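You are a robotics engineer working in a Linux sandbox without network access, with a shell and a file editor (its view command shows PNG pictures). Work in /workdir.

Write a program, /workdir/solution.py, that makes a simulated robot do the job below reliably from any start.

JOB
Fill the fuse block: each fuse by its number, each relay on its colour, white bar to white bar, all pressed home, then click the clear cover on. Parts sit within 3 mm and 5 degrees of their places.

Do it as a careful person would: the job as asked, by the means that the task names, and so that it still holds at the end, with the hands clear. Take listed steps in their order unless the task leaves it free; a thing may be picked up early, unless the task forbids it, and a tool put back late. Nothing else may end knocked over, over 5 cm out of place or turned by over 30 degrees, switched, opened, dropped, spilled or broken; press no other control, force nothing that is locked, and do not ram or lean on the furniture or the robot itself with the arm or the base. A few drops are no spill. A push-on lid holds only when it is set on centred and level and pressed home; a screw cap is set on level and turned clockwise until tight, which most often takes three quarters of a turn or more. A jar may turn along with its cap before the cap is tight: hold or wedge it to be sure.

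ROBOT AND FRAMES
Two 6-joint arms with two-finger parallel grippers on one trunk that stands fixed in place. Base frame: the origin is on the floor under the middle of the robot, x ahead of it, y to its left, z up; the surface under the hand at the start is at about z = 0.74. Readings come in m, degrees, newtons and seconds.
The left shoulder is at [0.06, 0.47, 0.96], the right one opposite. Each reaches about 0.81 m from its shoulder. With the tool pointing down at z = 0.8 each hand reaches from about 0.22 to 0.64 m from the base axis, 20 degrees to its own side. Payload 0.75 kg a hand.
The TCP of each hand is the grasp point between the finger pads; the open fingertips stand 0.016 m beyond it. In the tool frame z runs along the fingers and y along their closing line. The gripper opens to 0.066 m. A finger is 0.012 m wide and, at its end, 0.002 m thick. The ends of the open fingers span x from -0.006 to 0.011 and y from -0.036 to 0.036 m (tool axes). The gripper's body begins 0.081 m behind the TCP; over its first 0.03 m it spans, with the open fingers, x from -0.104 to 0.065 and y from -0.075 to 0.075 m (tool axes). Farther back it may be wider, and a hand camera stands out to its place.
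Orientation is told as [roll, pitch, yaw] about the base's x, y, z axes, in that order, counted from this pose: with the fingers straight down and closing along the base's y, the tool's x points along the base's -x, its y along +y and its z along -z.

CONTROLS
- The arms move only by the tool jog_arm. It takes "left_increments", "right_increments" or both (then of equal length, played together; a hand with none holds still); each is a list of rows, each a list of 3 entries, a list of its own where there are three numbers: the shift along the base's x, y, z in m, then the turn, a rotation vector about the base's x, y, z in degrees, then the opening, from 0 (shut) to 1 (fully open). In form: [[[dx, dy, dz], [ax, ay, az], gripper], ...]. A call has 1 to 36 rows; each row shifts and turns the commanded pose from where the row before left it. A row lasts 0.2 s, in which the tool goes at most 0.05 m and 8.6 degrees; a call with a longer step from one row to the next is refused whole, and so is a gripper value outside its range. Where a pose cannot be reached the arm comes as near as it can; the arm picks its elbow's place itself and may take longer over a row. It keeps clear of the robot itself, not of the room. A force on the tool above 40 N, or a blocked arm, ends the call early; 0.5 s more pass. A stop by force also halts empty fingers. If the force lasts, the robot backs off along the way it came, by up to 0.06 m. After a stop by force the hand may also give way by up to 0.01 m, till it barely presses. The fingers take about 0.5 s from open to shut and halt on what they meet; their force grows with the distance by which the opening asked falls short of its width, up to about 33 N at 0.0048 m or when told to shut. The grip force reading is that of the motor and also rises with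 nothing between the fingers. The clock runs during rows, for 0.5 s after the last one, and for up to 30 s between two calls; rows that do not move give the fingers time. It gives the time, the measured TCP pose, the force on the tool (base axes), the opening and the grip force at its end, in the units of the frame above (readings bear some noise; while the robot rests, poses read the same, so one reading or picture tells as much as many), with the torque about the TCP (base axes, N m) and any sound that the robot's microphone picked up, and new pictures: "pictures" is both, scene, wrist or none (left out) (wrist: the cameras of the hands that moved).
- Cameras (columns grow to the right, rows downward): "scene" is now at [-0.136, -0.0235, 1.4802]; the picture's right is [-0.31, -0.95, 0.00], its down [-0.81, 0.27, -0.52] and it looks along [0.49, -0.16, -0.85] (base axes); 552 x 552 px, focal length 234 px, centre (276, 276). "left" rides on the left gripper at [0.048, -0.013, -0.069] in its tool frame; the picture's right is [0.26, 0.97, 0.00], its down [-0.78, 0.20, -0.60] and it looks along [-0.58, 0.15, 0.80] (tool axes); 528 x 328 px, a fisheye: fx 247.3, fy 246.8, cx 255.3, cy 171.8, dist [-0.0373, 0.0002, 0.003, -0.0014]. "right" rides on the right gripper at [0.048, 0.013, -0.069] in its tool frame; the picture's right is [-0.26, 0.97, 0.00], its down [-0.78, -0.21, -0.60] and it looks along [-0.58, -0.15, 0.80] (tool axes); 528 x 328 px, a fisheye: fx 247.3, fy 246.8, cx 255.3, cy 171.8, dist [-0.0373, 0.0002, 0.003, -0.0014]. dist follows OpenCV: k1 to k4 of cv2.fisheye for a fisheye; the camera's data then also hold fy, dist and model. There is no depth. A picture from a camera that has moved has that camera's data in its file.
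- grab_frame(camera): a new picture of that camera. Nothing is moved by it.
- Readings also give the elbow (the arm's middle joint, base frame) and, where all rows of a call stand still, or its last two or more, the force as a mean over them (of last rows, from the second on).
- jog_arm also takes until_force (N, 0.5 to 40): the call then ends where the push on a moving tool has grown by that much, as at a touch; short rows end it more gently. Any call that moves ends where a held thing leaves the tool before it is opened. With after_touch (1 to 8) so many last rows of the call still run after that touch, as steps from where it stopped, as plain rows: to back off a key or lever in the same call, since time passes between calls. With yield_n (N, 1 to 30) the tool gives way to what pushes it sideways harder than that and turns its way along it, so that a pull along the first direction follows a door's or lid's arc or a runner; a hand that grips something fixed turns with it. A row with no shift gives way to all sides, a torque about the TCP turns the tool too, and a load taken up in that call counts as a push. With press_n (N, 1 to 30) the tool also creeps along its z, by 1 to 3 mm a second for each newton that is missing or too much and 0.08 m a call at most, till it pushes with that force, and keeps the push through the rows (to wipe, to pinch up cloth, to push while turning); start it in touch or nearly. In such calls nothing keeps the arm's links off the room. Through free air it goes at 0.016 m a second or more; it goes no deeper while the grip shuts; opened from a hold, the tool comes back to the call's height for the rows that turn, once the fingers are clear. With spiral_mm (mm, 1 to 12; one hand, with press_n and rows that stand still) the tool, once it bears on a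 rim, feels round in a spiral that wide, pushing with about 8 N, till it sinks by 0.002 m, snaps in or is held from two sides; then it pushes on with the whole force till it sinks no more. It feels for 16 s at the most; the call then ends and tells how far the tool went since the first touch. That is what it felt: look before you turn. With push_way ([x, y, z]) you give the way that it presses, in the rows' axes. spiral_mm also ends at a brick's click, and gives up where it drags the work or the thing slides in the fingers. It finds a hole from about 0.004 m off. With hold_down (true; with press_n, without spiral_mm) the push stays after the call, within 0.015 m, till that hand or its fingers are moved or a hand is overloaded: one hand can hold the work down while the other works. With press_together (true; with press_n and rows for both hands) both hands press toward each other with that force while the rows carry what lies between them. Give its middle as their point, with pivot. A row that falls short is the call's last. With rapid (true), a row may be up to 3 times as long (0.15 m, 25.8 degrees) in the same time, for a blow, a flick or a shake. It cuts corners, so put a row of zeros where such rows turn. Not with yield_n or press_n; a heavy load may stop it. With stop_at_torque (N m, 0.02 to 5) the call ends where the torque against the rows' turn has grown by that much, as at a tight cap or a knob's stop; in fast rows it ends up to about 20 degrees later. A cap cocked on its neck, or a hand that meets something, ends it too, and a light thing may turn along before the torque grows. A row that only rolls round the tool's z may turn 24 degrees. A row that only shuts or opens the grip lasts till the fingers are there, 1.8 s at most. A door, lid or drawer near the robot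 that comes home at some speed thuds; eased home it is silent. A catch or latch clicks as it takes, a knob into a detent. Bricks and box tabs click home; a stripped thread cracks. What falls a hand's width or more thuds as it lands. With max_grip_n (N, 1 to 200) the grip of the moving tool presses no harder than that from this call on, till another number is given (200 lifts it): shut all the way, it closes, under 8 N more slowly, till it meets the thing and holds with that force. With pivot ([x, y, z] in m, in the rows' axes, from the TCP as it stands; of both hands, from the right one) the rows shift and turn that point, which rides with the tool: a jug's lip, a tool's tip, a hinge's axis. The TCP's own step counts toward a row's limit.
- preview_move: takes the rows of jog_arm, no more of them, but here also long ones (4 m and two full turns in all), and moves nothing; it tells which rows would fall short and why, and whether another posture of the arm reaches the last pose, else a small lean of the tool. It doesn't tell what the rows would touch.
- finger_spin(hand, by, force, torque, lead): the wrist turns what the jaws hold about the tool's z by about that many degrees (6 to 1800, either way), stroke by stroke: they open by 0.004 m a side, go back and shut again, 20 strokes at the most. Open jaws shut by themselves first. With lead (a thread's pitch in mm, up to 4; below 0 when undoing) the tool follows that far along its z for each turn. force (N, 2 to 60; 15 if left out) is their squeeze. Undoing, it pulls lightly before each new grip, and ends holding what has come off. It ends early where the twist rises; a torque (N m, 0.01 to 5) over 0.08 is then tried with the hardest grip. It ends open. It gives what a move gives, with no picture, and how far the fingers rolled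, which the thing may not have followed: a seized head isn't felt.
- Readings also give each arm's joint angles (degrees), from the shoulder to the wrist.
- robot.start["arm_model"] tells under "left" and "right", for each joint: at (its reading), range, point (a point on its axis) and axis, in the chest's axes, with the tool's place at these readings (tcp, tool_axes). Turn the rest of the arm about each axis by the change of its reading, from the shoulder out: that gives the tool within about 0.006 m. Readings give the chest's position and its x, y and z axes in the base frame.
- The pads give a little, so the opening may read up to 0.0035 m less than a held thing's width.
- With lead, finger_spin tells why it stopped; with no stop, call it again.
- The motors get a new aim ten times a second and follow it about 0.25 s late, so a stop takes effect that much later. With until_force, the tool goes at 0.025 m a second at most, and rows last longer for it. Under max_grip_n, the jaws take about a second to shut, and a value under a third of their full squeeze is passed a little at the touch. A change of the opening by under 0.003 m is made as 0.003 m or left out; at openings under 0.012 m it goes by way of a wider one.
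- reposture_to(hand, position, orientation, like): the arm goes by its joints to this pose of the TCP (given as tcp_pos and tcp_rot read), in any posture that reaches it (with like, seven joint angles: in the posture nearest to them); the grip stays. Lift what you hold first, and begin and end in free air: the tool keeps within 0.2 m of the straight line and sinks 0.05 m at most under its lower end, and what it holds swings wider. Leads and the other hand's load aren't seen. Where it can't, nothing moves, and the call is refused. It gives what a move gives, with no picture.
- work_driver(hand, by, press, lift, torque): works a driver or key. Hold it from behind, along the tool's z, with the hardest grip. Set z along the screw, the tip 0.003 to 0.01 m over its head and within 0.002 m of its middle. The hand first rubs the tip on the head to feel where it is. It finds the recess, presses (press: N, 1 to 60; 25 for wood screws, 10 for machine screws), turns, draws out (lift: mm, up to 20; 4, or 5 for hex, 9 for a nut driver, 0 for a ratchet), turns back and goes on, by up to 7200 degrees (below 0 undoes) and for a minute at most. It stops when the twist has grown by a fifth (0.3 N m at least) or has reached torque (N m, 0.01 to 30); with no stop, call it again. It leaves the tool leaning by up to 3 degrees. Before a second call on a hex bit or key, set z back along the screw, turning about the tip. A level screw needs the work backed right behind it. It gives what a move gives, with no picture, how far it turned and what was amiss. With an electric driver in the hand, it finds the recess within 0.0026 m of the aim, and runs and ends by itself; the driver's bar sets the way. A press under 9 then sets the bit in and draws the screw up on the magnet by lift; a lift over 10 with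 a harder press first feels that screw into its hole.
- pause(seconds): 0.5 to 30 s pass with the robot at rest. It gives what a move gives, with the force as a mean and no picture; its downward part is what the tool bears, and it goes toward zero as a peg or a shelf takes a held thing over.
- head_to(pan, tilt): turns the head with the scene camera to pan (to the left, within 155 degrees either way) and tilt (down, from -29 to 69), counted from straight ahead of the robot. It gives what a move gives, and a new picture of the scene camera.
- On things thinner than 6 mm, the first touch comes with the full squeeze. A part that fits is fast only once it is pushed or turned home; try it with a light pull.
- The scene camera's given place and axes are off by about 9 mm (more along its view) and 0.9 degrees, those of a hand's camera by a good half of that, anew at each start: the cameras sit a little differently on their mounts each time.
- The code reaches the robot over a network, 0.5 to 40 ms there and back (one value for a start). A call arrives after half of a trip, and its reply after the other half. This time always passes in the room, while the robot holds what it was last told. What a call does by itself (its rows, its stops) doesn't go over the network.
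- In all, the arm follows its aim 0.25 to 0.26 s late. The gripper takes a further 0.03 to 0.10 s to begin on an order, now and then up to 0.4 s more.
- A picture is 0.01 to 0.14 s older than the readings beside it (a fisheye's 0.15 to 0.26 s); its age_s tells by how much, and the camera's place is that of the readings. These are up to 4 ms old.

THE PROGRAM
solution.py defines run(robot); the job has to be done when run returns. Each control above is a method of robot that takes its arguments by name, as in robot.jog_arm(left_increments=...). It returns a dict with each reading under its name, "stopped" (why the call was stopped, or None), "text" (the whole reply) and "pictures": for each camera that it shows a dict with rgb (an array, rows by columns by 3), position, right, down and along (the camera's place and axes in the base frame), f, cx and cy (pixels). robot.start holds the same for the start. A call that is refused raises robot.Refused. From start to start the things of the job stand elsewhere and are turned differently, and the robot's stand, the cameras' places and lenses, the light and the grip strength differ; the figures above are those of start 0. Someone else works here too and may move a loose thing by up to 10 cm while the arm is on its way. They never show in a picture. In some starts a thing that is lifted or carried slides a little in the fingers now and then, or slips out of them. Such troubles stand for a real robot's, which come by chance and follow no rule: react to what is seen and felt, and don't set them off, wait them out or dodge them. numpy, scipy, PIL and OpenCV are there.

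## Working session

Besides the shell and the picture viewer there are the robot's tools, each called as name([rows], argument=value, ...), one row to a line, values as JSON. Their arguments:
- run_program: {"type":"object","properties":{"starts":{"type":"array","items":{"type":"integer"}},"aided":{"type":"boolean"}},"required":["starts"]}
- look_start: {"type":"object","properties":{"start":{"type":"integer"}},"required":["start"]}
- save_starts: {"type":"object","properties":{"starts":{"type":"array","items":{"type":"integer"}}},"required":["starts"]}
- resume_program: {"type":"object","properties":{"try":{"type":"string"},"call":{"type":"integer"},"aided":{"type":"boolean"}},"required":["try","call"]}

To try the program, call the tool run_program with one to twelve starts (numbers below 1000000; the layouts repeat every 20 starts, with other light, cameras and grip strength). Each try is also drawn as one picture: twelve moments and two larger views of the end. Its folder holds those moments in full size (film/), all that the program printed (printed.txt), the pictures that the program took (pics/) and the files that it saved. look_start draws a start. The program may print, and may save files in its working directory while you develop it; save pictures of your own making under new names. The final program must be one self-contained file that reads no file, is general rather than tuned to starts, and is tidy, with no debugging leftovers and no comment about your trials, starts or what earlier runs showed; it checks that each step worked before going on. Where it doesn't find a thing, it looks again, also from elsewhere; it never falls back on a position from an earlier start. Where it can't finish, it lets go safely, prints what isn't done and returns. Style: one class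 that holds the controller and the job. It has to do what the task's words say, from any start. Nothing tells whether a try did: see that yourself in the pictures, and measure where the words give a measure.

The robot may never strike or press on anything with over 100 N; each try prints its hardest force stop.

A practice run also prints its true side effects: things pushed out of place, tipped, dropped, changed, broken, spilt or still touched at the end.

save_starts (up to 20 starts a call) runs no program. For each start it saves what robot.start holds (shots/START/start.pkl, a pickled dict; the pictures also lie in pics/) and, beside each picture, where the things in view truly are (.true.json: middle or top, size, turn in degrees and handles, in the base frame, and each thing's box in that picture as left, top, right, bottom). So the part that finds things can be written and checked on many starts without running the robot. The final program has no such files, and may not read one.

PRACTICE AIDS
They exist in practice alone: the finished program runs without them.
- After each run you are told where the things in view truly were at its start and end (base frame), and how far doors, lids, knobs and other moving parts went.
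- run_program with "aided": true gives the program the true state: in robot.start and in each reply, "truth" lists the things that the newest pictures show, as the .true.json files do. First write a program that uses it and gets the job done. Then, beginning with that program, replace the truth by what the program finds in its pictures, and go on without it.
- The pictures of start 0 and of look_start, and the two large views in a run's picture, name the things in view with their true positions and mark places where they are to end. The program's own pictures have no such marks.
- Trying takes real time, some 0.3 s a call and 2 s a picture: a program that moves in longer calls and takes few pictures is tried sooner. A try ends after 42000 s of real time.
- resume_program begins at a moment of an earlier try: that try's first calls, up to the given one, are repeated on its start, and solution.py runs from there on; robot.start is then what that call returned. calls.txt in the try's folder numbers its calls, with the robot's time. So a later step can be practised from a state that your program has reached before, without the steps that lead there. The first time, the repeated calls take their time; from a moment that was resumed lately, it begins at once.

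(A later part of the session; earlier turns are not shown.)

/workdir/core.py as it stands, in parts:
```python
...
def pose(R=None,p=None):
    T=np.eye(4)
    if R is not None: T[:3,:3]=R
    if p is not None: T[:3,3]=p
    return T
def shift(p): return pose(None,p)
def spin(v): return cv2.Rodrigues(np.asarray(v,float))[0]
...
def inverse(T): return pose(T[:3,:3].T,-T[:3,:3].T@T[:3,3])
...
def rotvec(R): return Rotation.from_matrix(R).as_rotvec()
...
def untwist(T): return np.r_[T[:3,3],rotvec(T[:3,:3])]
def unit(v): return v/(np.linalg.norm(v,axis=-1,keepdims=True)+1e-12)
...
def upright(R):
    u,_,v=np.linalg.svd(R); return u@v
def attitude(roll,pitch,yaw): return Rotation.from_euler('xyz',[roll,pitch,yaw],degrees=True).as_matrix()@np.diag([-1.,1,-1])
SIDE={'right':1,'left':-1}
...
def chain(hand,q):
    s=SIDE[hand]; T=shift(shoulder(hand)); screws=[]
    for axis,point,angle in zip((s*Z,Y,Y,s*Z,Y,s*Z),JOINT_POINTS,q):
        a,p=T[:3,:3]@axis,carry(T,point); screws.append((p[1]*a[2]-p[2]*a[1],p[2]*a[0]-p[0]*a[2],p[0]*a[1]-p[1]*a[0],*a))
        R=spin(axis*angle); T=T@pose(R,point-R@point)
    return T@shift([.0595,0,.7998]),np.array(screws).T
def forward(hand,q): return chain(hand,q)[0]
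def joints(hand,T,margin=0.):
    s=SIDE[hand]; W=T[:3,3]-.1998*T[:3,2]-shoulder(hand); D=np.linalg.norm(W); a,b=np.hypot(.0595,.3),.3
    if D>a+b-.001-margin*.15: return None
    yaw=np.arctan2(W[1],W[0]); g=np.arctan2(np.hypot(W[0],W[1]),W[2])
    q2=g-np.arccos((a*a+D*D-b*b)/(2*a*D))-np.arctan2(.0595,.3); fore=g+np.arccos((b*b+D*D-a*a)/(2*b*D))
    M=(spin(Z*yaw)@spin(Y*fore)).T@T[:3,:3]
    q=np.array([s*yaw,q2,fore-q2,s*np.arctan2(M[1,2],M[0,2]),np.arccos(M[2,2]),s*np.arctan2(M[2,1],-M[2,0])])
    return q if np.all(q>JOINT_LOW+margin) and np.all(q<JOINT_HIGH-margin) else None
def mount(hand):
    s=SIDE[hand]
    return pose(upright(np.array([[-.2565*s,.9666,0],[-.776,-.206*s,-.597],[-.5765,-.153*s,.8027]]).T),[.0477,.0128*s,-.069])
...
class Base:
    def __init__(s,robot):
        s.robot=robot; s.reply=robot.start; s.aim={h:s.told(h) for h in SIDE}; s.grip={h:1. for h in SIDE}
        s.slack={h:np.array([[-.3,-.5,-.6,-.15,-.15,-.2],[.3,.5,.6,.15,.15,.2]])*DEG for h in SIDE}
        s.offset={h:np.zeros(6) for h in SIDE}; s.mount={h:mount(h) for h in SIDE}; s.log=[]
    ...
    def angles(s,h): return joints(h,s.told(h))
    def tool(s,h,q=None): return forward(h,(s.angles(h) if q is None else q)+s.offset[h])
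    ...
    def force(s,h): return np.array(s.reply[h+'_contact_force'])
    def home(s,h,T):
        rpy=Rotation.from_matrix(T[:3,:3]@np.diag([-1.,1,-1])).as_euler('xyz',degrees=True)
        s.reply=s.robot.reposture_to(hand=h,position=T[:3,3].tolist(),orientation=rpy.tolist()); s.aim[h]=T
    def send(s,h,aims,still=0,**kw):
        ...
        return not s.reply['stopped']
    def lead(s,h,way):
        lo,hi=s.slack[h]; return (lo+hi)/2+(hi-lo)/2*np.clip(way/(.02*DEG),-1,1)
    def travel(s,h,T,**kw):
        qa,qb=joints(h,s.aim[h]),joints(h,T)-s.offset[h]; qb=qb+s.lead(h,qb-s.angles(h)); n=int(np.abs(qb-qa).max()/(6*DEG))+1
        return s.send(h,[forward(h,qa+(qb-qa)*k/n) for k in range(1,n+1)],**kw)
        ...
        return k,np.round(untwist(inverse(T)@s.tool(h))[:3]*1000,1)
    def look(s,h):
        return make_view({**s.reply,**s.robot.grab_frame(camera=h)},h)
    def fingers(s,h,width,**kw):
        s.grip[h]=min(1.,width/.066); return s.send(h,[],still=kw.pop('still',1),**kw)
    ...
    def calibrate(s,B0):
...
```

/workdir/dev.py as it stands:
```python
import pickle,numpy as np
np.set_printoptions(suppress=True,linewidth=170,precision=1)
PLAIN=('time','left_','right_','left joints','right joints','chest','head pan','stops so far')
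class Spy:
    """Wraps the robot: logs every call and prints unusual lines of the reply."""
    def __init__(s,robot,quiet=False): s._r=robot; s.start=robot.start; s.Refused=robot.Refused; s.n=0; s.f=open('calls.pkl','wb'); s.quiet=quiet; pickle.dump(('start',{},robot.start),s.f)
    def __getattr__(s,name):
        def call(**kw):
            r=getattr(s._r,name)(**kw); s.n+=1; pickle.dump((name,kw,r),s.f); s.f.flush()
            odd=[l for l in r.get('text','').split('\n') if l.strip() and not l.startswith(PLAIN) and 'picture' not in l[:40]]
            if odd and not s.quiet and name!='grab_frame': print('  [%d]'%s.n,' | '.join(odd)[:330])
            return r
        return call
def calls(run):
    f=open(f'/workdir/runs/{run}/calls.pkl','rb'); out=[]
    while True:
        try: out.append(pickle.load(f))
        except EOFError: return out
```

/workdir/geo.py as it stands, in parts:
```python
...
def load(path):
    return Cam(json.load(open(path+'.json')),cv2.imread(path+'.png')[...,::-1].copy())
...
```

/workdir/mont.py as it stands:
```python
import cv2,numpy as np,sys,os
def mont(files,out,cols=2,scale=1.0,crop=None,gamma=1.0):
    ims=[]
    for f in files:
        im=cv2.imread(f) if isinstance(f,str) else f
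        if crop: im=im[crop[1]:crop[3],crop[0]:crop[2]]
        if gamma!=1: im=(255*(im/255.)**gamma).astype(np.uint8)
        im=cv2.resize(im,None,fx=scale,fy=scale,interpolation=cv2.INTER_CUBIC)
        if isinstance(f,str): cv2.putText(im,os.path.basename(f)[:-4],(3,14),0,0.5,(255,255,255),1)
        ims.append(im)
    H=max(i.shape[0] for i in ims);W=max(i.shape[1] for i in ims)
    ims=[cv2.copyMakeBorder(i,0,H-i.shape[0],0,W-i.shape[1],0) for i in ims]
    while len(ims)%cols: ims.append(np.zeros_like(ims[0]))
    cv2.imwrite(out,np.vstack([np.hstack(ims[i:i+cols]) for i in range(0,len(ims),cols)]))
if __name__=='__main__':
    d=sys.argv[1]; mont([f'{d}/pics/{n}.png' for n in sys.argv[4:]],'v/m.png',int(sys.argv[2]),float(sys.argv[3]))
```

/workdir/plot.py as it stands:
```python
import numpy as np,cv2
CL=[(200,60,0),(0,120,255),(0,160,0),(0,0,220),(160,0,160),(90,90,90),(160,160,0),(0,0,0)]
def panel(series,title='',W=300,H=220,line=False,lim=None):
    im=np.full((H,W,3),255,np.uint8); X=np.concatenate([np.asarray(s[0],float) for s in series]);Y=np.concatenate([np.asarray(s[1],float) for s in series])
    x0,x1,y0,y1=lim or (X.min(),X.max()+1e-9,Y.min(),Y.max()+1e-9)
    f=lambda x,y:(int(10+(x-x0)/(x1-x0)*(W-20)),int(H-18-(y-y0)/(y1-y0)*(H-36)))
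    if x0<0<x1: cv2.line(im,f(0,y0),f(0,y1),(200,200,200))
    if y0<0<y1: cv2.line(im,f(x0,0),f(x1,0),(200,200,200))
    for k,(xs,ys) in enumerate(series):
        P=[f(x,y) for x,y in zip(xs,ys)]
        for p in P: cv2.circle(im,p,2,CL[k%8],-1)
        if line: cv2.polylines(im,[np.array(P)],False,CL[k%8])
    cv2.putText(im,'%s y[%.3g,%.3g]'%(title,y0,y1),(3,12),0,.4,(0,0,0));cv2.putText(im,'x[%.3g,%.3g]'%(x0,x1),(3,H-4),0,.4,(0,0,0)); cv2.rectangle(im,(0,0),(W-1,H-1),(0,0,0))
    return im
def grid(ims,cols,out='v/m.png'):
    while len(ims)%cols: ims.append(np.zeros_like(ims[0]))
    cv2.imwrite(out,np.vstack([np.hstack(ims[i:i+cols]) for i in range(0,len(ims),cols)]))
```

```bash
cd /workdir; cat > an2.py <<'E'
from core import *
from dev import *
import sys
np.set_printoptions(precision=2)
C=calls(sys.argv[1]); h=sys.argv[4] if len(sys.argv)>4 else 'right'; aim=None
for i,(n,kw,r) in enumerate(C):
    if n=='reposture_to' and kw['hand']==h: aim=pose(attitude(*kw['orientation']),kw['position'])
    if n=='jog_arm' and h+'_increments' in kw:
        for d,a,g in kw[h+'_increments']: aim=pose(spin(np.array(a)*DEG)@aim[:3,:3],aim[:3,3]+d)
        T=pose(attitude(*r[h+'_tcp_rot']),r[h+'_tcp_pos'])
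        if r['stopped']: aim=T
        if int(sys.argv[2])<=i<=int(sys.argv[3]): print(i,len(kw[h+'_increments']),joints(h,aim)/DEG,(joints(h,aim)-joints(h,T))/DEG,(aim-T)[:3,3]*1000,r[h+'_contact_force'])
E
python3 an2.py 010_start0 3 42
```

```text
3 4 [ 39.85   9.76 108.64  10.05  73.56  35.52] [ 0.29  0.01 -0.94  0.16  0.19 -0.07] [2.22 4.78 3.82] [-6.4, -5.6, 0.0]
4 6 [ 45.15  14.37 115.33  -0.15  51.24  45.05] [ 0.53 -0.22 -0.02 -0.31 -0.09  0.74] [-1.12  2.35  1.42] [1.1, -0.7, 2.6]
5 13 [ 40.    24.28 101.95  -9.94  82.45 -16.1 ] [-0.17 -0.51 -0.81  0.05  0.26 -0.33] [4.36 2.6  5.37] [-7.8, -5.1, 0.9]
6 18 [ 30.25  12.2  113.76  24.39  56.27  76.8 ] [-0.34 -1.51  0.05  0.12 -0.11  0.53] [ 3.43 -0.2   9.44] [8.3, 6.1, -2.3]
7 31 [ 35.81   8.05 119.17 -12.64  50.89 -96.97] [ 0.38 -1.14 -0.23 -0.22  0.11 -0.03] [1.75 3.26 8.  ] [7.4, 4.6, -1.8]
8 14 [ 18.21   1.99 133.66  21.82  41.52 -87.21] [-0.33 -1.29  0.22  0.2  -0.07  0.41] [ 1.96 -0.77  5.92] [8.0, 2.8, -3.7]
9 21 [29.82 32.02 92.62 16.29 86.9  24.13] [ 0.25 -0.46 -0.78  0.14  0.11  0.14] [3.33 4.18 5.09] [-8.8, -6.2, 0.8]
10 20 [ 61.54  27.51  90.92   0.46  58.91 -29.88] [ 0.25 -1.94 -0.72 -0.15 -0.3  -0.35] [ 3.05  8.86 18.91] [0.3, -1.4, -3.4]
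11 3 [ 60.99  32.52  93.89   0.61  53.13 -29.88] [-0.31 -0.65  0.43  0.13 -0.58 -0.2 ] [ 2.33 -0.17  3.32] [0.0, 1.9, 3.9]
12 1 [ 60.94  31.52  92.69   0.61  53.13 -29.88] [-0.23 -1.67 -0.4   0.08 -0.26  0.07] [ 5.28  6.15 15.19] [-2.6, -4.9, -1.0]
13 1 [ 61.54  31.42  93.89   0.61  53.13 -29.48] [ 0.38 -1.77  0.41 -0.01 -0.14  0.43] [-1.37  3.67 12.38] [4.5, 8.3, -2.3]
14 1 [ 61.57  31.32  92.78   0.61  53.13 -29.48] [ 0.39 -1.85 -0.6   0.04 -0.12  0.28] [ 1.57  9.6  17.47] [-0.7, -3.0, -4.2]
15 1 [ 61.6   31.22  92.74   0.61  53.13 -29.48] [ 0.37 -1.92 -0.57  0.1  -0.3   0.1 ] [ 1.86 10.18 17.99] [0.2, -2.7, -5.7]
16 1 [ 61.6   31.12  92.74   0.61  53.07 -29.48] [ 0.38 -1.99 -0.55  0.07  0.03  0.13] [ 1.27  9.17 18.42] [2.6, 3.7, -4.9]
17 1 [ 61.6   31.02  92.74   0.61  53.43 -29.48] [ 0.36 -1.77 -0.52  0.11  0.39  0.09] [ 0.29  7.3  16.47] [4.5, 6.4, -4.1]
19 3 [ 61.29  34.76  94.29   0.76  50.44 -29.88] [ 0.02  0.01 -0.07  0.36 -0.52 -0.4 ] [0.12 2.51 0.19] [0.5, 0.0, 8.9]
20 1 [ 61.29  33.16  93.22   0.76  50.44 -29.88] [ 0.07 -1.66 -0.84  0.33 -0.29 -0.33] [ 4.3  10.76 16.99] [-0.4, -2.4, -3.3]
21 1 [ 61.29  33.06  93.12   0.85  50.34 -29.88] [ 0.06 -1.65 -1.03  0.39  0.04 -0.32] [ 4.19 10.88 17.77] [1.2, 0.7, -4.0]
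22 1 [ 61.29  32.96  93.02   0.85  50.79 -29.88] [ 0.02 -1.71 -1.04  0.05  0.22 -0.25] [ 5.07  9.93 18.24] [0.4, 0.1, -4.7]
23 1 [ 61.29  32.86  92.92   0.46  50.79 -29.88] [ 0.01 -1.8  -1.    0.19 -0.06 -0.09] [ 5.24 10.83 18.79] [-0.9, -2.1, -5.2]
24 1 [ 60.97  32.76  92.85   0.92  50.44 -29.88] [-0.23 -1.75 -0.83 -0.1   0.03  0.16] [ 6.92  8.07 17.81] [0.8, 2.9, -6.0]
25 1 [ 60.97  32.66  94.29   0.56  50.78 -29.38] [-0.25 -1.72 -0.2  -0.06  0.29  0.3 ] [ 4.45  3.66 14.52] [5.6, 10.3, -5.2]
27 1 [ 60.97  32.66  94.29   0.56  50.78 -29.38] [-0.11 -1.6  -0.31  0.02 -0.03 -0.02] [ 4.05  5.56 14.02] [0.6, 3.7, 0.0]
29 13 [ 61.51  27.29  91.18   0.73  57.83 -29.88] [ 0.35 -1.75 -1.07  0.34  0.32 -0.13] [ 0.92  9.59 19.13] [0.6, 1.8, -5.4]
31 5 [ 40.85   7.94 119.01   0.82  50.35 -49.88] [-0.49 -1.49  0.03  0.25  0.07 -0.77] [ 3.05 -0.37  8.92] [6.2, 6.2, -2.0]
32 4 [ 40.85  14.72 120.97   0.75  43.76 -49.88] [-0.11 -0.02  0.01 -0.09 -0.3   0.06] [1.34 0.   0.08] [0.0, 2.0, 4.2]
33 1 [ 41.47  12.56 119.69   0.55  43.76 -49.38] [ 0.4  -1.43 -0.78  0.07 -0.18  0.39] [ 5.24  8.14 11.97] [0.2, -1.2, -6.0]
34 1 [ 41.47  14.72 120.97   0.55  43.69 -49.38] [ 0.4  -0.13  0.33  0.1  -0.42  0.27] [-2.21  1.59 -0.43] [1.1, 0.5, 2.1]
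35 1 [ 41.47  12.66 119.74   0.82  43.59 -49.38] [ 0.43 -1.31 -0.81 -0.17 -0.24  0.48] [ 5.64  7.95 11.38] [-0.9, 0.4, -5.5]
36 1 [ 41.49  14.62 119.74   0.61  43.59 -49.38] [ 0.39 -0.13 -0.56 -0.06  0.09  0.4 ] [1.51 4.36 2.97] [-4.5, -4.4, 1.9]
37 1 [ 41.49  12.76 120.94   0.61  44.06 -49.38] [ 0.39 -1.51  0.41  0.01 -0.25  0.15] [-0.54  2.74  7.65] [6.3, 4.5, -4.4]
38 1 [ 41.49  12.73 120.96   0.61  43.57 -49.38] [ 0.35 -1.37  0.06  0.18 -0.25  0.09] [0.97 4.29 8.11] [6.9, 4.9, -3.4]
40 1 [ 41.17  14.66 120.9    0.65  43.38 -49.61] [ 0.09  0.07 -0.12  0.15 -0.19 -0.04] [0.45 1.58 0.04] [1.4, 1.3, 2.3]
41 1 [ 41.17  14.79 120.94   0.65  43.2  -49.61] [ 0.11 -0.25 -0.07  0.07 -0.14  0.05] [0.65 1.67 1.76] [-0.5, -0.3, 3.6]
42 1 [ 41.17  14.93 120.99   0.65  43.02 -49.61] [ 0.08 -0.21 -0.03  0.16 -0.15 -0.05] [0.34 1.46 1.37] [-0.3, 0.5, 5.8]
```

```bash
cd /workdir; cp solution.py exp_ins1.py; cat > solution.py <<'E'
import sys,pickle; sys.path.insert(0,'/workdir')
from core import *
from dev import Spy
def run(robot):
    s=Base(Spy(robot)); rng=np.random.default_rng(1); out=[]
    s.home('left',pose(attitude(0,0,0),[.3,.35,.95])); s.home('right',pose(attitude(0,0,0),[.33,-.35,.95]))
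    for h in SIDE:
        n=0
        while n<14:
            R=attitude(0,0,rng.uniform(-180,180))@spin(Y*rng.uniform(-40,40)*DEG)
            T=pose(R,[rng.uniform(.28,.46),SIDE[h]*rng.uniform(-.3,.05),.9]); q=joints(h,T,.12)
            if q is None or q[4]<.3: continue
            n+=1; s.travel(h,T); sg=np.array([1,1,-1,1,1,1])*DEG
            for tag,ds in(('slow',np.linspace(-.5,2,6)),('slow',np.linspace(1.5,-1,6)),('fast',[2]),('fast',[-1]),('mid',[0,1,2]),('mid',[1,0,-1])):
                if tag=='slow' and ds[0]<0: s.send(h,[forward(h,q-sg)])
                s.send(h,[forward(h,q+sg*d) for d in ds]); a=s.angles(h); s.send(h,[],still=1) if tag=='fast' else None
                out.append((h,tag,np.sign(ds[-1])*np.sign(sg),joints(h,s.aim[h]),a,s.angles(h),s.force(h)))
        s.travel(h,pose(attitude(0,0,0),[.3,-.4*SIDE[h],.95]))
    pickle.dump(out,open('out.pkl','wb'))
E
```

```text
(no output)
```

run_program(starts=[0,41,42,43])

```text
start 0: the program ran to its end; ended at 402 s after 287 calls; force stops 0; side effects: none; picture: runs/011_start0/film.png
truly, at the start (base frame, m): fuse block middle [0.336, -0.255, 0.769], turned -89.0 degrees; blue cube relay middle [0.374, 0.004, 0.772], turned -89.0 degrees; grey cube relay middle [0.451, -0.1, 0.754], turned -27.0 degrees; green cube relay middle [0.412, 0.136, 0.754], turned -30.0 degrees; brown cube relay middle [0.375, -0.046, 0.772], turned -179.0 degrees; thirty amp fuse middle [0.258, 0.123, 0.744], turned -95.0 degrees; twenty amp fuse middle [0.28, -0.037, 0.771], turned -89.0 degrees; fifty amp fuse middle [0.281, -0.068, 0.771], turned -89.0 degrees; sixty amp fuse middle [0.25, 0.193, 0.744], turned 113.0 degrees; twenty amp fuse middle [0.282, -0.099, 0.771], turned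 -89.0 degrees; forty amp fuse middle [0.28, -0.006, 0.771], turned -89.0 degrees; clear fuse cover middle [0.342, -0.503, 0.784], turned -99.0 degrees; sponge middle [0.515, -0.01, 0.756]; blue work board middle [0.332, -0.255, 0.753], turned -89.0 degrees; spliced wire with shrink sleeve middle [0.522, -0.125, 0.743], turned -76.0 degrees; lithium cell middle [0.502, -0.25, 0.749], turned -78.0 degrees
truly, at the end (base frame, m): fuse block middle [0.336, -0.255, 0.769], turned -89.0 degrees; blue cube relay middle [0.374, 0.004, 0.772], turned -89.0 degrees; grey cube relay middle [0.451, -0.1, 0.754], turned -27.0 degrees; green cube relay middle [0.412, 0.136, 0.754], turned -30.0 degrees; brown cube relay middle [0.375, -0.046, 0.772], turned -179.0 degrees; thirty amp fuse middle [0.258, 0.123, 0.744], turned -95.0 degrees; twenty amp fuse middle [0.28, -0.037, 0.771], turned -89.0 degrees; fifty amp fuse middle [0.281, -0.068, 0.771], turned -89.0 degrees; sixty amp fuse middle [0.25, 0.193, 0.744], turned 113.0 degrees; twenty amp fuse middle [0.282, -0.099, 0.771], turned -89.0 degrees; forty amp fuse middle [0.28, -0.006, 0.771], turned -89.0 degrees; clear fuse cover middle [0.342, -0.503, 0.784], turned -99.0 degrees; blue work board middle [0.332, -0.255, 0.753], turned -89.0 degrees; memory stick middle [0.515, 0.418, 0.775], turned -90.0 degrees; red test probe middle [0.5, -0.46, 0.745], turned -90.0 degrees; usb hub middle [0.515, 0.39, 0.749], turned -90.0 degrees
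truly, parts that move: multimeter knob turns from 0 (shut) to 120 (open) degrees: 0 at the start, 0 to 0 on the way, 0 at the end

start 41: the program ran to its end; ended at 407 s after 287 calls; force stops 0; side effects: none; picture: runs/011_start41/film.png
truly, at the start (base frame, m): fuse block middle [0.285, -0.193, 0.769], turned -89.0 degrees; blue cube relay middle [0.323, 0.065, 0.772], turned -89.0 degrees; grey cube relay middle [0.325, -0.035, 0.772], turned -89.0 degrees; green cube relay middle [0.348, 0.177, 0.759], turned 120.0 degrees; brown cube relay middle [0.324, 0.015, 0.772], turned -179.0 degrees; thirty amp fuse middle [0.209, 0.175, 0.744], turned 93.0 degrees; twenty amp fuse middle [0.23, 0.025, 0.771], turned -89.0 degrees; fifty amp fuse middle [0.23, -0.006, 0.771], turned -89.0 degrees; sixty amp fuse middle [0.349, 0.265, 0.744], turned 17.0 degrees; twenty amp fuse middle [0.231, -0.037, 0.771], turned -89.0 degrees; forty amp fuse middle [0.23, 0.056, 0.771], turned -89.0 degrees; clear fuse cover middle [0.285, -0.43, 0.784], turned -89.0 degrees; blue work board middle [0.281, -0.193, 0.753], turned -89.0 degrees; sponge middle [0.465, 0.04, 0.756]; lithium cell middle [0.452, -0.2, 0.749], turned -78.0 degrees; multimeter knob middle [0.491, -0.3, 0.776], turned to 0.0 degrees (shut 0.0, open 120.0)
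truly, at the end (base frame, m): fuse block middle [0.285, -0.193, 0.769], turned -89.0 degrees; blue cube relay middle [0.323, 0.065, 0.772], turned -89.0 degrees; grey cube relay middle [0.325, -0.035, 0.772], turned -89.0 degrees; green cube relay middle [0.348, 0.177, 0.759], turned 120.0 degrees; brown cube relay middle [0.324, 0.015, 0.772], turned -179.0 degrees; thirty amp fuse middle [0.209, 0.175, 0.744], turned 93.0 degrees; twenty amp fuse middle [0.23, 0.025, 0.771], turned -89.0 degrees; fifty amp fuse middle [0.23, -0.006, 0.771], turned -89.0 degrees; sixty amp fuse middle [0.349, 0.265, 0.744], turned 17.0 degrees; twenty amp fuse middle [0.231, -0.037, 0.771], turned -89.0 degrees; forty amp fuse middle [0.23, 0.056, 0.771], turned -89.0 degrees; clear fuse cover middle [0.285, -0.43, 0.784], turned -89.0 degrees; memory stick middle [0.465, 0.468, 0.775], turned -90.0 degrees; red test probe middle [0.45, -0.41, 0.745], turned -90.0 degrees; usb hub middle [0.465, 0.44, 0.749], turned -90.0 degrees; black test probe middle [0.474, -0.41, 0.745], turned -90.0 degrees
truly, parts that move: multimeter knob turns from 0 (shut) to 120 (open) degrees: 0 at the start, 0 to 0 on the way, 0 at the end

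start 42: the program ran to its end; ended at 403 s after 287 calls; force stops 0; side effects: none; picture: runs/011_start42/film.png
truly, at the start (base frame, m): fuse block middle [0.288, -0.208, 0.769], turned -90.0 degrees; blue cube relay middle [0.328, 0.05, 0.772], turned -90.0 degrees; grey cube relay middle [0.329, -0.05, 0.772], turned -90.0 degrees; green cube relay middle [0.367, 0.111, 0.766], turned -138.0 degrees; brown cube relay middle [0.328, 0.0, 0.772], turned -180.0 degrees; thirty amp fuse middle [0.384, 0.193, 0.744], turned -176.0 degrees; twenty amp fuse middle [0.234, 0.011, 0.771], turned -90.0 degrees; fifty amp fuse middle [0.234, -0.02, 0.771], turned -90.0 degrees; sixty amp fuse middle [0.233, 0.104, 0.771], turned -90.0 degrees; twenty amp fuse middle [0.254, -0.059, 0.771], turned 41.0 degrees; forty amp fuse middle [0.234, 0.042, 0.771], turned -90.0 degrees; clear fuse cover middle [0.286, -0.445, 0.784], turned -90.0 degrees; sponge middle [0.465, 0.04, 0.756]; spliced wire with shrink sleeve middle [0.472, -0.075, 0.743], turned -76.0 degrees; multimeter knob middle [0.491, -0.3, 0.776], turned to 0.0 degrees (shut 0.0, open 120.0); scrap basin middle [0.595, 0.21, 0.791], turned -90.0 degrees
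truly, at the end (base frame, m): fuse block middle [0.288, -0.208, 0.769], turned -90.0 degrees; blue cube relay middle [0.328, 0.05, 0.772], turned -90.0 degrees; grey cube relay middle [0.329, -0.05, 0.772], turned -90.0 degrees; green cube relay middle [0.367, 0.111, 0.766], turned -138.0 degrees; brown cube relay middle [0.328, 0.0, 0.772], turned -180.0 degrees; thirty amp fuse middle [0.384, 0.193, 0.744], turned -176.0 degrees; twenty amp fuse middle [0.234, 0.011, 0.771], turned -90.0 degrees; fifty amp fuse middle [0.234, -0.02, 0.771], turned -90.0 degrees; sixty amp fuse middle [0.233, 0.104, 0.771], turned -90.0 degrees; twenty amp fuse middle [0.254, -0.059, 0.771], turned 41.0 degrees; forty amp fuse middle [0.234, 0.042, 0.771], turned -90.0 degrees; clear fuse cover middle [0.286, -0.445, 0.784], turned -90.0 degrees; memory stick middle [0.465, 0.468, 0.775], turned -90.0 degrees; red test probe middle [0.45, -0.41, 0.745], turned -90.0 degrees; usb hub middle [0.465, 0.44, 0.749], turned -90.0 degrees; black test probe middle [0.474, -0.41, 0.745], turned -90.0 degrees
truly, parts that move: multimeter knob turns from 0 (shut) to 120 (open) degrees: 0 at the start, 0 to 0 on the way, 0 at the end

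start 43: the program ran to its end; ended at 408 s after 287 calls; force stops 0; side effects: none; picture: runs/011_start43/film.png
truly, at the start (base frame, m): fuse block middle [0.388, -0.202, 0.769], turned -89.0 degrees; blue cube relay middle [0.424, 0.057, 0.772], turned -89.0 degrees; grey cube relay middle [0.426, -0.043, 0.772], turned -89.0 degrees; green cube relay middle [0.423, 0.213, 0.754], turned 95.0 degrees; brown cube relay middle [0.425, 0.007, 0.772], turned -179.0 degrees; thirty amp fuse middle [0.352, 0.118, 0.77], turned -3.0 degrees; twenty amp fuse middle [0.331, 0.016, 0.771], turned -89.0 degrees; fifty amp fuse middle [0.332, -0.015, 0.771], turned -89.0 degrees; sixty amp fuse middle [0.477, 0.208, 0.744], turned -61.0 degrees; twenty amp fuse middle [0.332, -0.046, 0.771], turned -89.0 degrees; forty amp fuse middle [0.33, 0.047, 0.771], turned -89.0 degrees; clear fuse cover middle [0.389, -0.439, 0.784], turned -89.0 degrees; blue work board middle [0.384, -0.202, 0.753], turned -89.0 degrees; lithium cell middle [0.552, -0.2, 0.749], turned -78.0 degrees; multimeter knob middle [0.591, -0.3, 0.776], turned to 0.0 degrees (shut 0.0, open 120.0); sponge middle [0.565, 0.04, 0.756]
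truly, at the end (base frame, m): fuse block middle [0.388, -0.202, 0.769], turned -89.0 degrees; blue cube relay middle [0.424, 0.057, 0.772], turned -89.0 degrees; grey cube relay middle [0.426, -0.043, 0.772], turned -89.0 degrees; green cube relay middle [0.423, 0.213, 0.754], turned 95.0 degrees; brown cube relay middle [0.425, 0.007, 0.772], turned -179.0 degrees; thirty amp fuse middle [0.352, 0.118, 0.77], turned -3.0 degrees; twenty amp fuse middle [0.331, 0.016, 0.771], turned -89.0 degrees; fifty amp fuse middle [0.332, -0.015, 0.771], turned -89.0 degrees; sixty amp fuse middle [0.477, 0.208, 0.744], turned -61.0 degrees; twenty amp fuse middle [0.332, -0.046, 0.771], turned -89.0 degrees; forty amp fuse middle [0.33, 0.047, 0.771], turned -89.0 degrees; clear fuse cover middle [0.389, -0.439, 0.784], turned -89.0 degrees; blue work board middle [0.384, -0.202, 0.753], turned -89.0 degrees; red test probe middle [0.55, -0.41, 0.745], turned -90.0 degrees; memory stick middle [0.565, 0.468, 0.775], turned -90.0 degrees; usb hub middle [0.565, 0.44, 0.749], turned -90.0 degrees
truly, parts that move: multimeter knob turns from 0 (shut) to 120 (open) degrees: 0 at the start, 0 to 0 on the way, 0 at the end
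```

```bash
cd /workdir; cat > an3.py <<'E'
from core import *
from plot import *
import pickle
np.set_printoptions(suppress=True,linewidth=170,precision=2)
ims=[]
def lever(h,q):
    T,S=chain(h,q); W=T[:3,3]-.1*T[:3,2]
    return (S[:3]+np.cross(S[3:].T,W).T)[2]
for h in SIDE:
    D=[[] for j in range(6)]
    for s in(0,41,42,43):
        o=[x for x in pickle.load(open(f'runs/011_start{s}/out.pkl','rb')) if x[0]==h]
        E=np.array([(x[3]-x[4])/DEG for x in o]).reshape(-1,3,2,6); SG=np.array([x[2] for x in o]).reshape(-1,3,2,6); Q=np.array([x[3] for x in o[::6]]); L=np.array([lever(h,q) for q in Q])
        c=E.mean(2); d=(E*SG).mean(2)
        print(h,s,'c',c[:,0].mean(0),'sd',c[:,0].std(0),'\n   d slow',d[:,0].mean(0),d[:,0].std(0),'fast',d[:,1].mean(0),'mid',d[:,2].mean(0))
        for j in range(3): D[j].append((L[:,max(j,1)],c[:,:,j].mean(1))); D[j+3].append((L[:,max(j,1)],d[:,:,j].mean(1)))
    ims+=[panel(D[j],h+' %s J%d'%('cd'[j//3],j%3+1),230,200) for j in range(6)]
grid(ims,6)
E
python3 an3.py
```

```text
right 0 c [ 0.07 -1.14 -0.45 -0.04  0.06  0.08] sd [0.07 0.24 0.16 0.19 0.15 0.16] 
   d slow [0.32 0.76 0.61 0.17 0.2  0.2 ] [0.07 0.1  0.12 0.1  0.13 0.14] fast [0.09 0.76 0.65 0.32 0.26 0.2 ] mid [0.25 0.71 0.61 0.22 0.24 0.24]
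right 41 c [ 0.06 -1.15 -0.43 -0.03  0.02  0.07] sd [0.07 0.27 0.25 0.16 0.19 0.2 ] 
   d slow [0.31 0.71 0.54 0.27 0.21 0.23] [0.05 0.17 0.12 0.16 0.11 0.24] fast [0.13 0.7  0.54 0.29 0.2  0.28] mid [0.3  0.71 0.6  0.19 0.26 0.28]
right 42 c [ 0.04 -1.19 -0.42 -0.03  0.04 -0.02] sd [0.08 0.23 0.21 0.11 0.13 0.16] 
   d slow [0.26 0.73 0.5  0.15 0.2  0.31] [0.07 0.15 0.07 0.13 0.08 0.08] fast [0.04 0.81 0.56 0.25 0.23 0.33] mid [0.21 0.7  0.42 0.2  0.18 0.29]
right 43 c [ 0.08 -1.16 -0.47 -0.02  0.02  0.12] sd [0.06 0.2  0.26 0.15 0.15 0.26] 
   d slow [0.29 0.73 0.55 0.19 0.22 0.16] [0.06 0.16 0.15 0.12 0.15 0.15] fast [0.11 0.76 0.57 0.21 0.23 0.29] mid [0.23 0.75 0.57 0.24 0.21 0.22]
left 0 c [ 0.02 -1.11 -0.64  0.03  0.15 -0.  ] sd [0.06 0.21 0.17 0.15 0.16 0.11] 
   d slow [0.22 0.73 0.59 0.21 0.21 0.26] [0.05 0.1  0.1  0.09 0.14 0.1 ] fast [0.01 0.82 0.67 0.24 0.28 0.3 ] mid [0.18 0.75 0.56 0.2  0.2  0.28]
left 41 c [ 0.05 -1.13 -0.59  0.06  0.06 -0.02] sd [0.09 0.18 0.11 0.2  0.12 0.15] 
   d slow [0.33 0.78 0.6  0.21 0.2  0.32] [0.06 0.13 0.13 0.1  0.08 0.15] fast [0.1  0.75 0.58 0.19 0.2  0.35] mid [0.32 0.78 0.64 0.18 0.22 0.42]
left 42 c [ 0.02 -1.15 -0.57  0.04  0.13 -0.04] sd [0.07 0.19 0.19 0.15 0.19 0.12] 
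   d slow [0.28 0.71 0.47 0.17 0.1  0.3 ] [0.09 0.13 0.14 0.11 0.12 0.16] fast [0.03 0.81 0.65 0.19 0.26 0.37] mid [0.21 0.72 0.51 0.2  0.22 0.31]
left 43 c [ 0.03 -1.11 -0.55  0.08  0.08 -0.01] sd [0.06 0.23 0.19 0.18 0.18 0.15] 
   d slow [0.18 0.71 0.44 0.16 0.16 0.23] [0.08 0.11 0.11 0.11 0.14 0.16] fast [0.01 0.78 0.56 0.19 0.27 0.39] mid [0.18 0.68 0.47 0.17 0.19 0.34]
```

View /workdir/v/m.png

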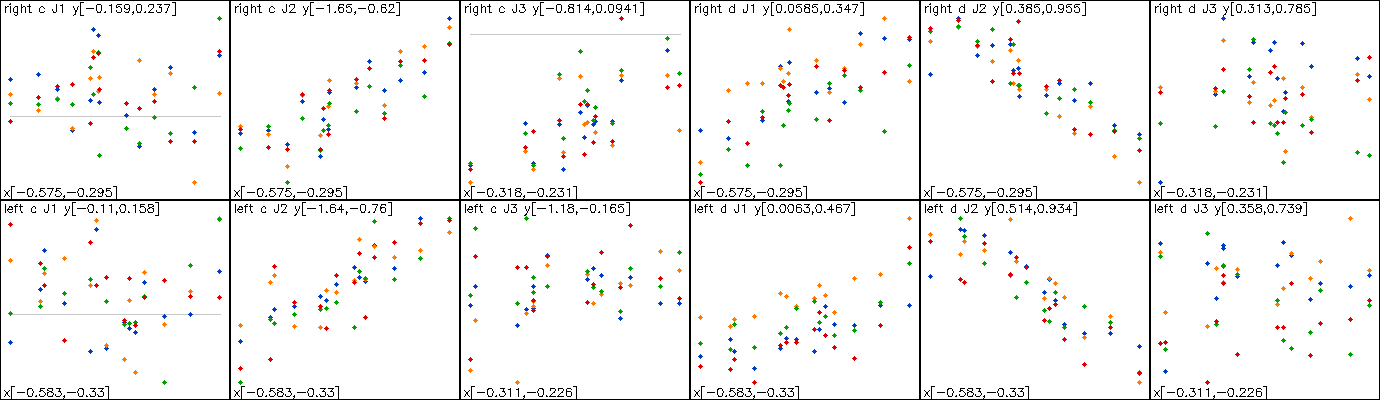

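```bash
cd /workdir
python3 - <<'E'
s=open('core.py').read()
a=s.index("    def lead("); b=s.index("    def look(")
s=s[:a]+'''    def lead(s,h,q,way):
        T,S=chain(h,q); L=(S[:3]+np.cross(S[3:].T,T[:3,3]-.1*T[:3,2]).T)[2]
        return q+s.bias[h]+(np.array([.05,2.55*L[1],1.85*L[2],0,.05,0])+np.array([.27,-1.65*L[1],.55,.19,.19,.25])*np.clip(way,-1,1))*DEG
    def travel(s,h,T,**kw):
        s.bias[h]*=.3
        qa,qb=joints(h,s.aim[h]),joints(h,T)-s.offset[h]; qb=s.lead(h,qb,(qb-s.angles(h))/DEG); n=int(np.abs(qb-qa).max()/(6*DEG))+1
        return s.send(h,[forward(h,qa+(qb-qa)*k/n) for k in range(1,n+1)],**kw)
    def glide(s,h,T,step=.01,start=None,**kw):
        A=s.tool(h) if start is None else start; d=np.r_[T[:3,3]-A[:3,3],rotvec(T[:3,:3]@A[:3,:3].T)]; n=int(max(np.linalg.norm(d[:3])/step,np.linalg.norm(d[3:])/(6*DEG)))+1
        Q=[joints(h,pose(spin(d[3:]*k/n)@A[:3,:3],A[:3,3]+d[:3]*k/n))-s.offset[h] for k in range(n+1)]
        return s.send(h,[forward(h,s.lead(h,b,(b-Q[0])/(.1*DEG))) for b in Q[1:]],**kw)
    def settle(s,h,T,tol=.0005,tries=6,**kw):
        goal=joints(h,T)-s.offset[h]; hist=[]
        for k in range(tries+1):
            err=untwist(inverse(T)@s.tool(h)); hist.append(round(np.linalg.norm(err[:3])*1000,1))
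            if k==tries or np.linalg.norm(err[:3])<tol and np.linalg.norm(err[3:])<.7*DEG: break
            e=goal-s.angles(h); act=np.abs(e)>np.array([.05,.05,.05,.15,.12,.25])*DEG
            s.send(h,[forward(h,np.where(act,s.lead(h,goal,np.sign(e)),joints(h,s.aim[h])))],**kw)
            s.bias[h]+=act*np.clip(.6*(goal-s.angles(h)),-.3*DEG,.3*DEG)
        return [float(x) for x in hist]
'''+s[b:]
s=s.replace("s.slack={h:np.array([[-.3,-.5,-.6,-.15,-.15,-.2],[.3,.5,.6,.15,.15,.2]])*DEG for h in SIDE}","s.bias={h:np.zeros(6) for h in SIDE}")
open('core.py','w').write(s)
E
sed 's/s.slack/s.bias/' exp_ins1.py > solution.py
```

```text
(no output)
```

run_program(starts=[0], aided=true)

```text
start 0: the program ran to its end; ended at 68 s after 54 calls; force stops 0; side effects: none; picture: runs/012_start0/film.png
truly, at the start (base frame, m): fuse block middle [0.336, -0.255, 0.769], turned -89.0 degrees; blue cube relay middle [0.374, 0.004, 0.772], turned -89.0 degrees; grey cube relay middle [0.451, -0.1, 0.754], turned -27.0 degrees; green cube relay middle [0.412, 0.136, 0.754], turned -30.0 degrees; brown cube relay middle [0.375, -0.046, 0.772], turned -179.0 degrees; thirty amp fuse middle [0.258, 0.123, 0.744], turned -95.0 degrees; twenty amp fuse middle [0.28, -0.037, 0.771], turned -89.0 degrees; fifty amp fuse middle [0.281, -0.068, 0.771], turned -89.0 degrees; sixty amp fuse middle [0.25, 0.193, 0.744], turned 113.0 degrees; twenty amp fuse middle [0.282, -0.099, 0.771], turned -89.0 degrees; forty amp fuse middle [0.28, -0.006, 0.771], turned -89.0 degrees; clear fuse cover middle [0.342, -0.503, 0.784], turned -99.0 degrees; sponge middle [0.515, -0.01, 0.756]; blue work board middle [0.332, -0.255, 0.753], turned -89.0 degrees;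 spliced wire with shrink sleeve middle [0.522, -0.125, 0.743], turned -76.0 degrees; lithium cell middle [0.502, -0.25, 0.749], turned -78.0 degrees
truly, at the end (base frame, m): fuse block middle [0.336, -0.255, 0.769], turned -89.0 degrees; blue cube relay middle [0.374, 0.004, 0.772], turned -89.0 degrees; grey cube relay middle [0.451, -0.1, 0.754], turned -27.0 degrees; green cube relay middle [0.412, 0.136, 0.754], turned -30.0 degrees; brown cube relay middle [0.375, -0.046, 0.772], turned -179.0 degrees; thirty amp fuse middle [0.258, 0.123, 0.744], turned -95.0 degrees; twenty amp fuse middle [0.281, -0.037, 0.771], turned -89.0 degrees; fifty amp fuse middle [0.325, -0.222, 0.79], turned -90.0 degrees; sixty amp fuse middle [0.25, 0.193, 0.744], turned 113.0 degrees; twenty amp fuse middle [0.282, -0.099, 0.771], turned -89.0 degrees; forty amp fuse middle [0.28, -0.006, 0.771], turned -89.0 degrees; clear fuse cover middle [0.342, -0.503, 0.784], turned -99.0 degrees; blue work board middle [0.332, -0.255, 0.753], turned -89.0 degrees; lithium cell middle [0.502, -0.25, 0.749], turned -78.0 degrees; multimeter knob middle [0.541, -0.35, 0.776], turned to 0.0 degrees (shut 0.0, open 120.0); lithium cell middle [0.555, -0.218, 0.749], turned 8.0 degrees
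truly, parts that move: multimeter knob turns from 0 (shut) to 120 (open) degrees: 0 at the start, 0 to 0 on the way, 0 at the end
aim err [-0.5  1.6  0.8]
cal 7 0.49 [ 0.   0.8 -1.3 -0.6  2.  -0.5] [-0.6  1.  -1.2] [0.1 0.1 0. ]
[1.0, 0.9, 1.5, 0.4]
[0.6 0.8 1.4] [1.7, 1.1, 2.2, 1.7, 1.1, 0.7, 0.4]
0.0277 33.3
0.0277 [-0.4 -0.4 -5.9]
[1.8, 0.9, 0.8, 1.3, 0.4]
3 [1.1 0.5 3.5] [-0.9  0.8  2.7] []
2 [1.5 1.  2.4] [0.5 0.9 3.5] []
1 [1.8 0.9 1.7] [1.3 0.8 4.1] []
0 [2.  0.9 0.7] [0.9 2.1 2.6] []
-1 [1.8 0.8 0.4] [1.5 2.6 5.1] []
-2 [1.8 0.8 0.3] [-0.1  0.1  8.9] []
-3 [1.8 0.9 0.2] [-1.7  0.4 11.6] []
-4 [1.4 0.8 0.4] [-2.  -0.3 13.2] []
-5 [1.3 0.8 0.3] [-1.8 -1.1 18.1] []
-6 [1.4 0.9 0.2] [-2.5 -2.2 19.7] []
-7 [1.4 0.9 0.2] [-2.8 -2.6 23.1] []
-8 [1.4 0.9 0.2] [-4.3 -3.1 24.8] []
-9 [1.5 1.  0.1] [-5.5 -4.3 27.7] []
-10 [ 1.5  1.1 -0. ] [-5.4 -4.9 29. ] []
-11 [ 1.6  1.2 -0.1] [-5.9 -4.  27.7] []
-12 [ 1.7  1.7 -0.7] [-6.8 -4.  31. ] []
```

```bash
cd /workdir; python3 - <<'E'
import pickle,numpy as np
from mont import mont
V=pickle.load(open('runs/012_start0/views.pkl','rb'))
mont([v.rgb[...,::-1].copy() for v in V[1:7]],'v/m.png',3,2,crop=(130,20,400,260))
E
```

```text
(no output)
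```

View /workdir/v/m.png

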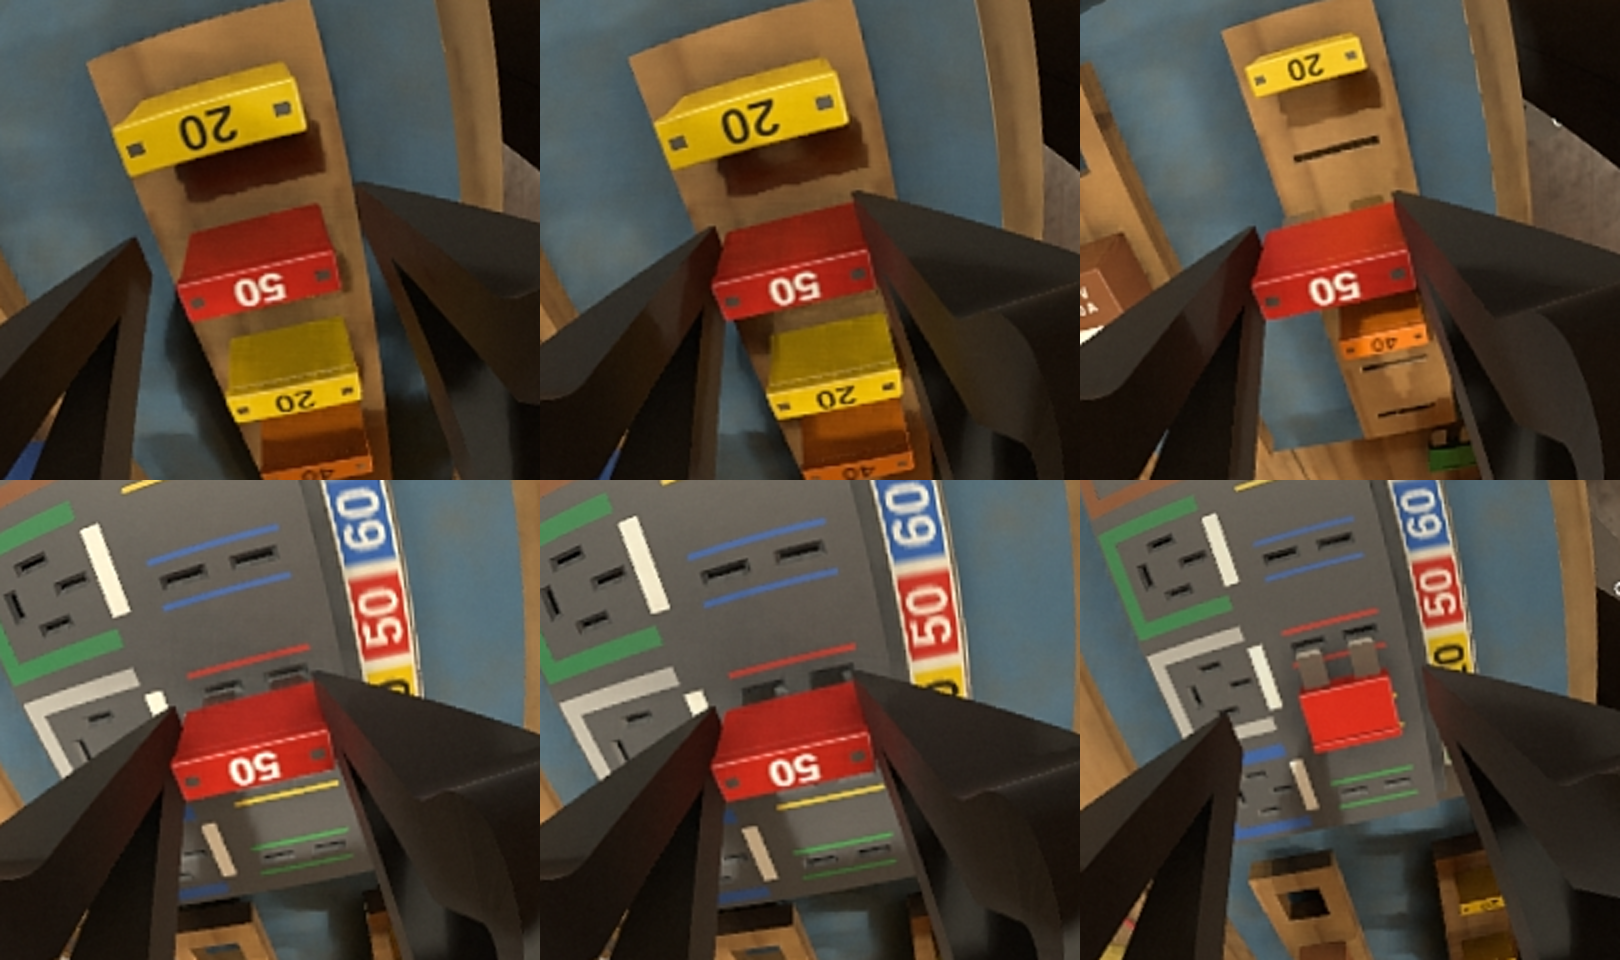

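```bash
cd /workdir; cat > solution.py <<'E'
import sys,pickle; sys.path.insert(0,'/workdir')
from core import *
from dev import Spy
def run(robot):
    s=Base(Spy(robot)); h='right'; TR={}; V=[]
    for t in robot.start['truth']: TR.setdefault(t['name'],t)
    s.home('left',pose(attitude(0,0,0),[.3,.3,.95])); s.home(h,pose(attitude(0,0,0),[.33,-.25,.95]))
    b=TR['fuse block']; s.calibrate(pose(spin(Z*b['yaw']*DEG),np.array(b['centre'])+[0,0,.017])@shift([0,.007,0]))
    for name,place,width,top,H,dyaw in(('fifty amp fuse',[-.015,-.019],.029,.788,.034,180),('brown cube relay',[.0675,.02268],.028,.791,.037,180),('forty amp fuse',[.075,-.019],.029,.788,.034,180)):
        f=TR[name]; c=np.array(f['centre']); R=attitude(0,0,f['yaw']+dyaw)
        T=pose(R,[c[0],c[1],top-.014+.0157]); s.grip[h]=.045/.066
        s.travel(h,shift([0,0,.06])@T); s.glide(h,shift([0,0,.02])@T); s.settle(h,shift([0,0,.02])@T,.001); V.append(s.look(h))
        s.glide(h,T,.005); s.settle(h,T); V.append(s.look(h))
        s.fingers(h,0); G=s.tool(h); print(name,s.reply[h+'_grip_width'],s.reply[h+'_gripper_force'])
        s.glide(h,shift([0,0,.06])@T,.005,still=2); V.append(s.look(h))
        if name!='forty amp fuse':
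            L=pose(attitude(0,0,-90)@spin(Y*-35*DEG),[0,0,0]); M=mount('left'); P=np.array([.33,0,.9])
            for yaw in(0,90):
                s.travel(h,pose(attitude(0,0,yaw+45),P+[0,0,.015]))
                L=pose(attitude(0,0,90)@spin(Y*55*DEG)); 
                for sg in(1,-1):
                    L=pose(attitude(0,0,-90)@spin(Y*sg*55*DEG))
                    if (L@M)[2,2]>-.3: break
                L=pose(np.array([[0,1,0],[0,0,-1],[-1,0,0.]])@spin(Y*35*DEG)); L=pose(upright(np.c_[unit(np.array([0,-.3,1])),np.cross(unit(np.array([0,-1,-.3])),unit(np.array([0,-.3,1]))),unit(np.array([0,-1,-.3]))]),P+[0,.06,.0])
                if yaw==0: s.travel('left',shift([0,.1,.03])@L); s.travel('left',L,still=2)
                V.append(s.look('left'))
            s.travel('left',shift([0,.1,.03])@L)
        P=s.block@shift([*place,0]); U=pose(attitude(0,0,np.arctan2(P[1,0],P[0,0])/DEG+180),P[:3,3]+[0,0,H-.014+.0157])
        s.travel(h,shift([0,0,.04])@U); s.glide(h,shift([0,0,.003])@U); print(s.settle(h,shift([0,0,.003])@U)); V.append(s.look(h))
        t=s.reply['time']
        s.send(h,[],still=3,press_n=25,spiral_mm=3)
        print('spiral',s.reply['time']-t,(s.tool(h)[:3,3]-U[:3,3])*1000,s.force(h)); V.append(s.look(h))
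        A=s.tool(h); s.fingers(h,.04); s.glide(h,shift([0,0,.04])@A,still=2); V.append(s.look(h))
        pickle.dump((V,s.offset,s.mount,s.block),open('views.pkl','wb'))
E
```

```text
(no output)
```

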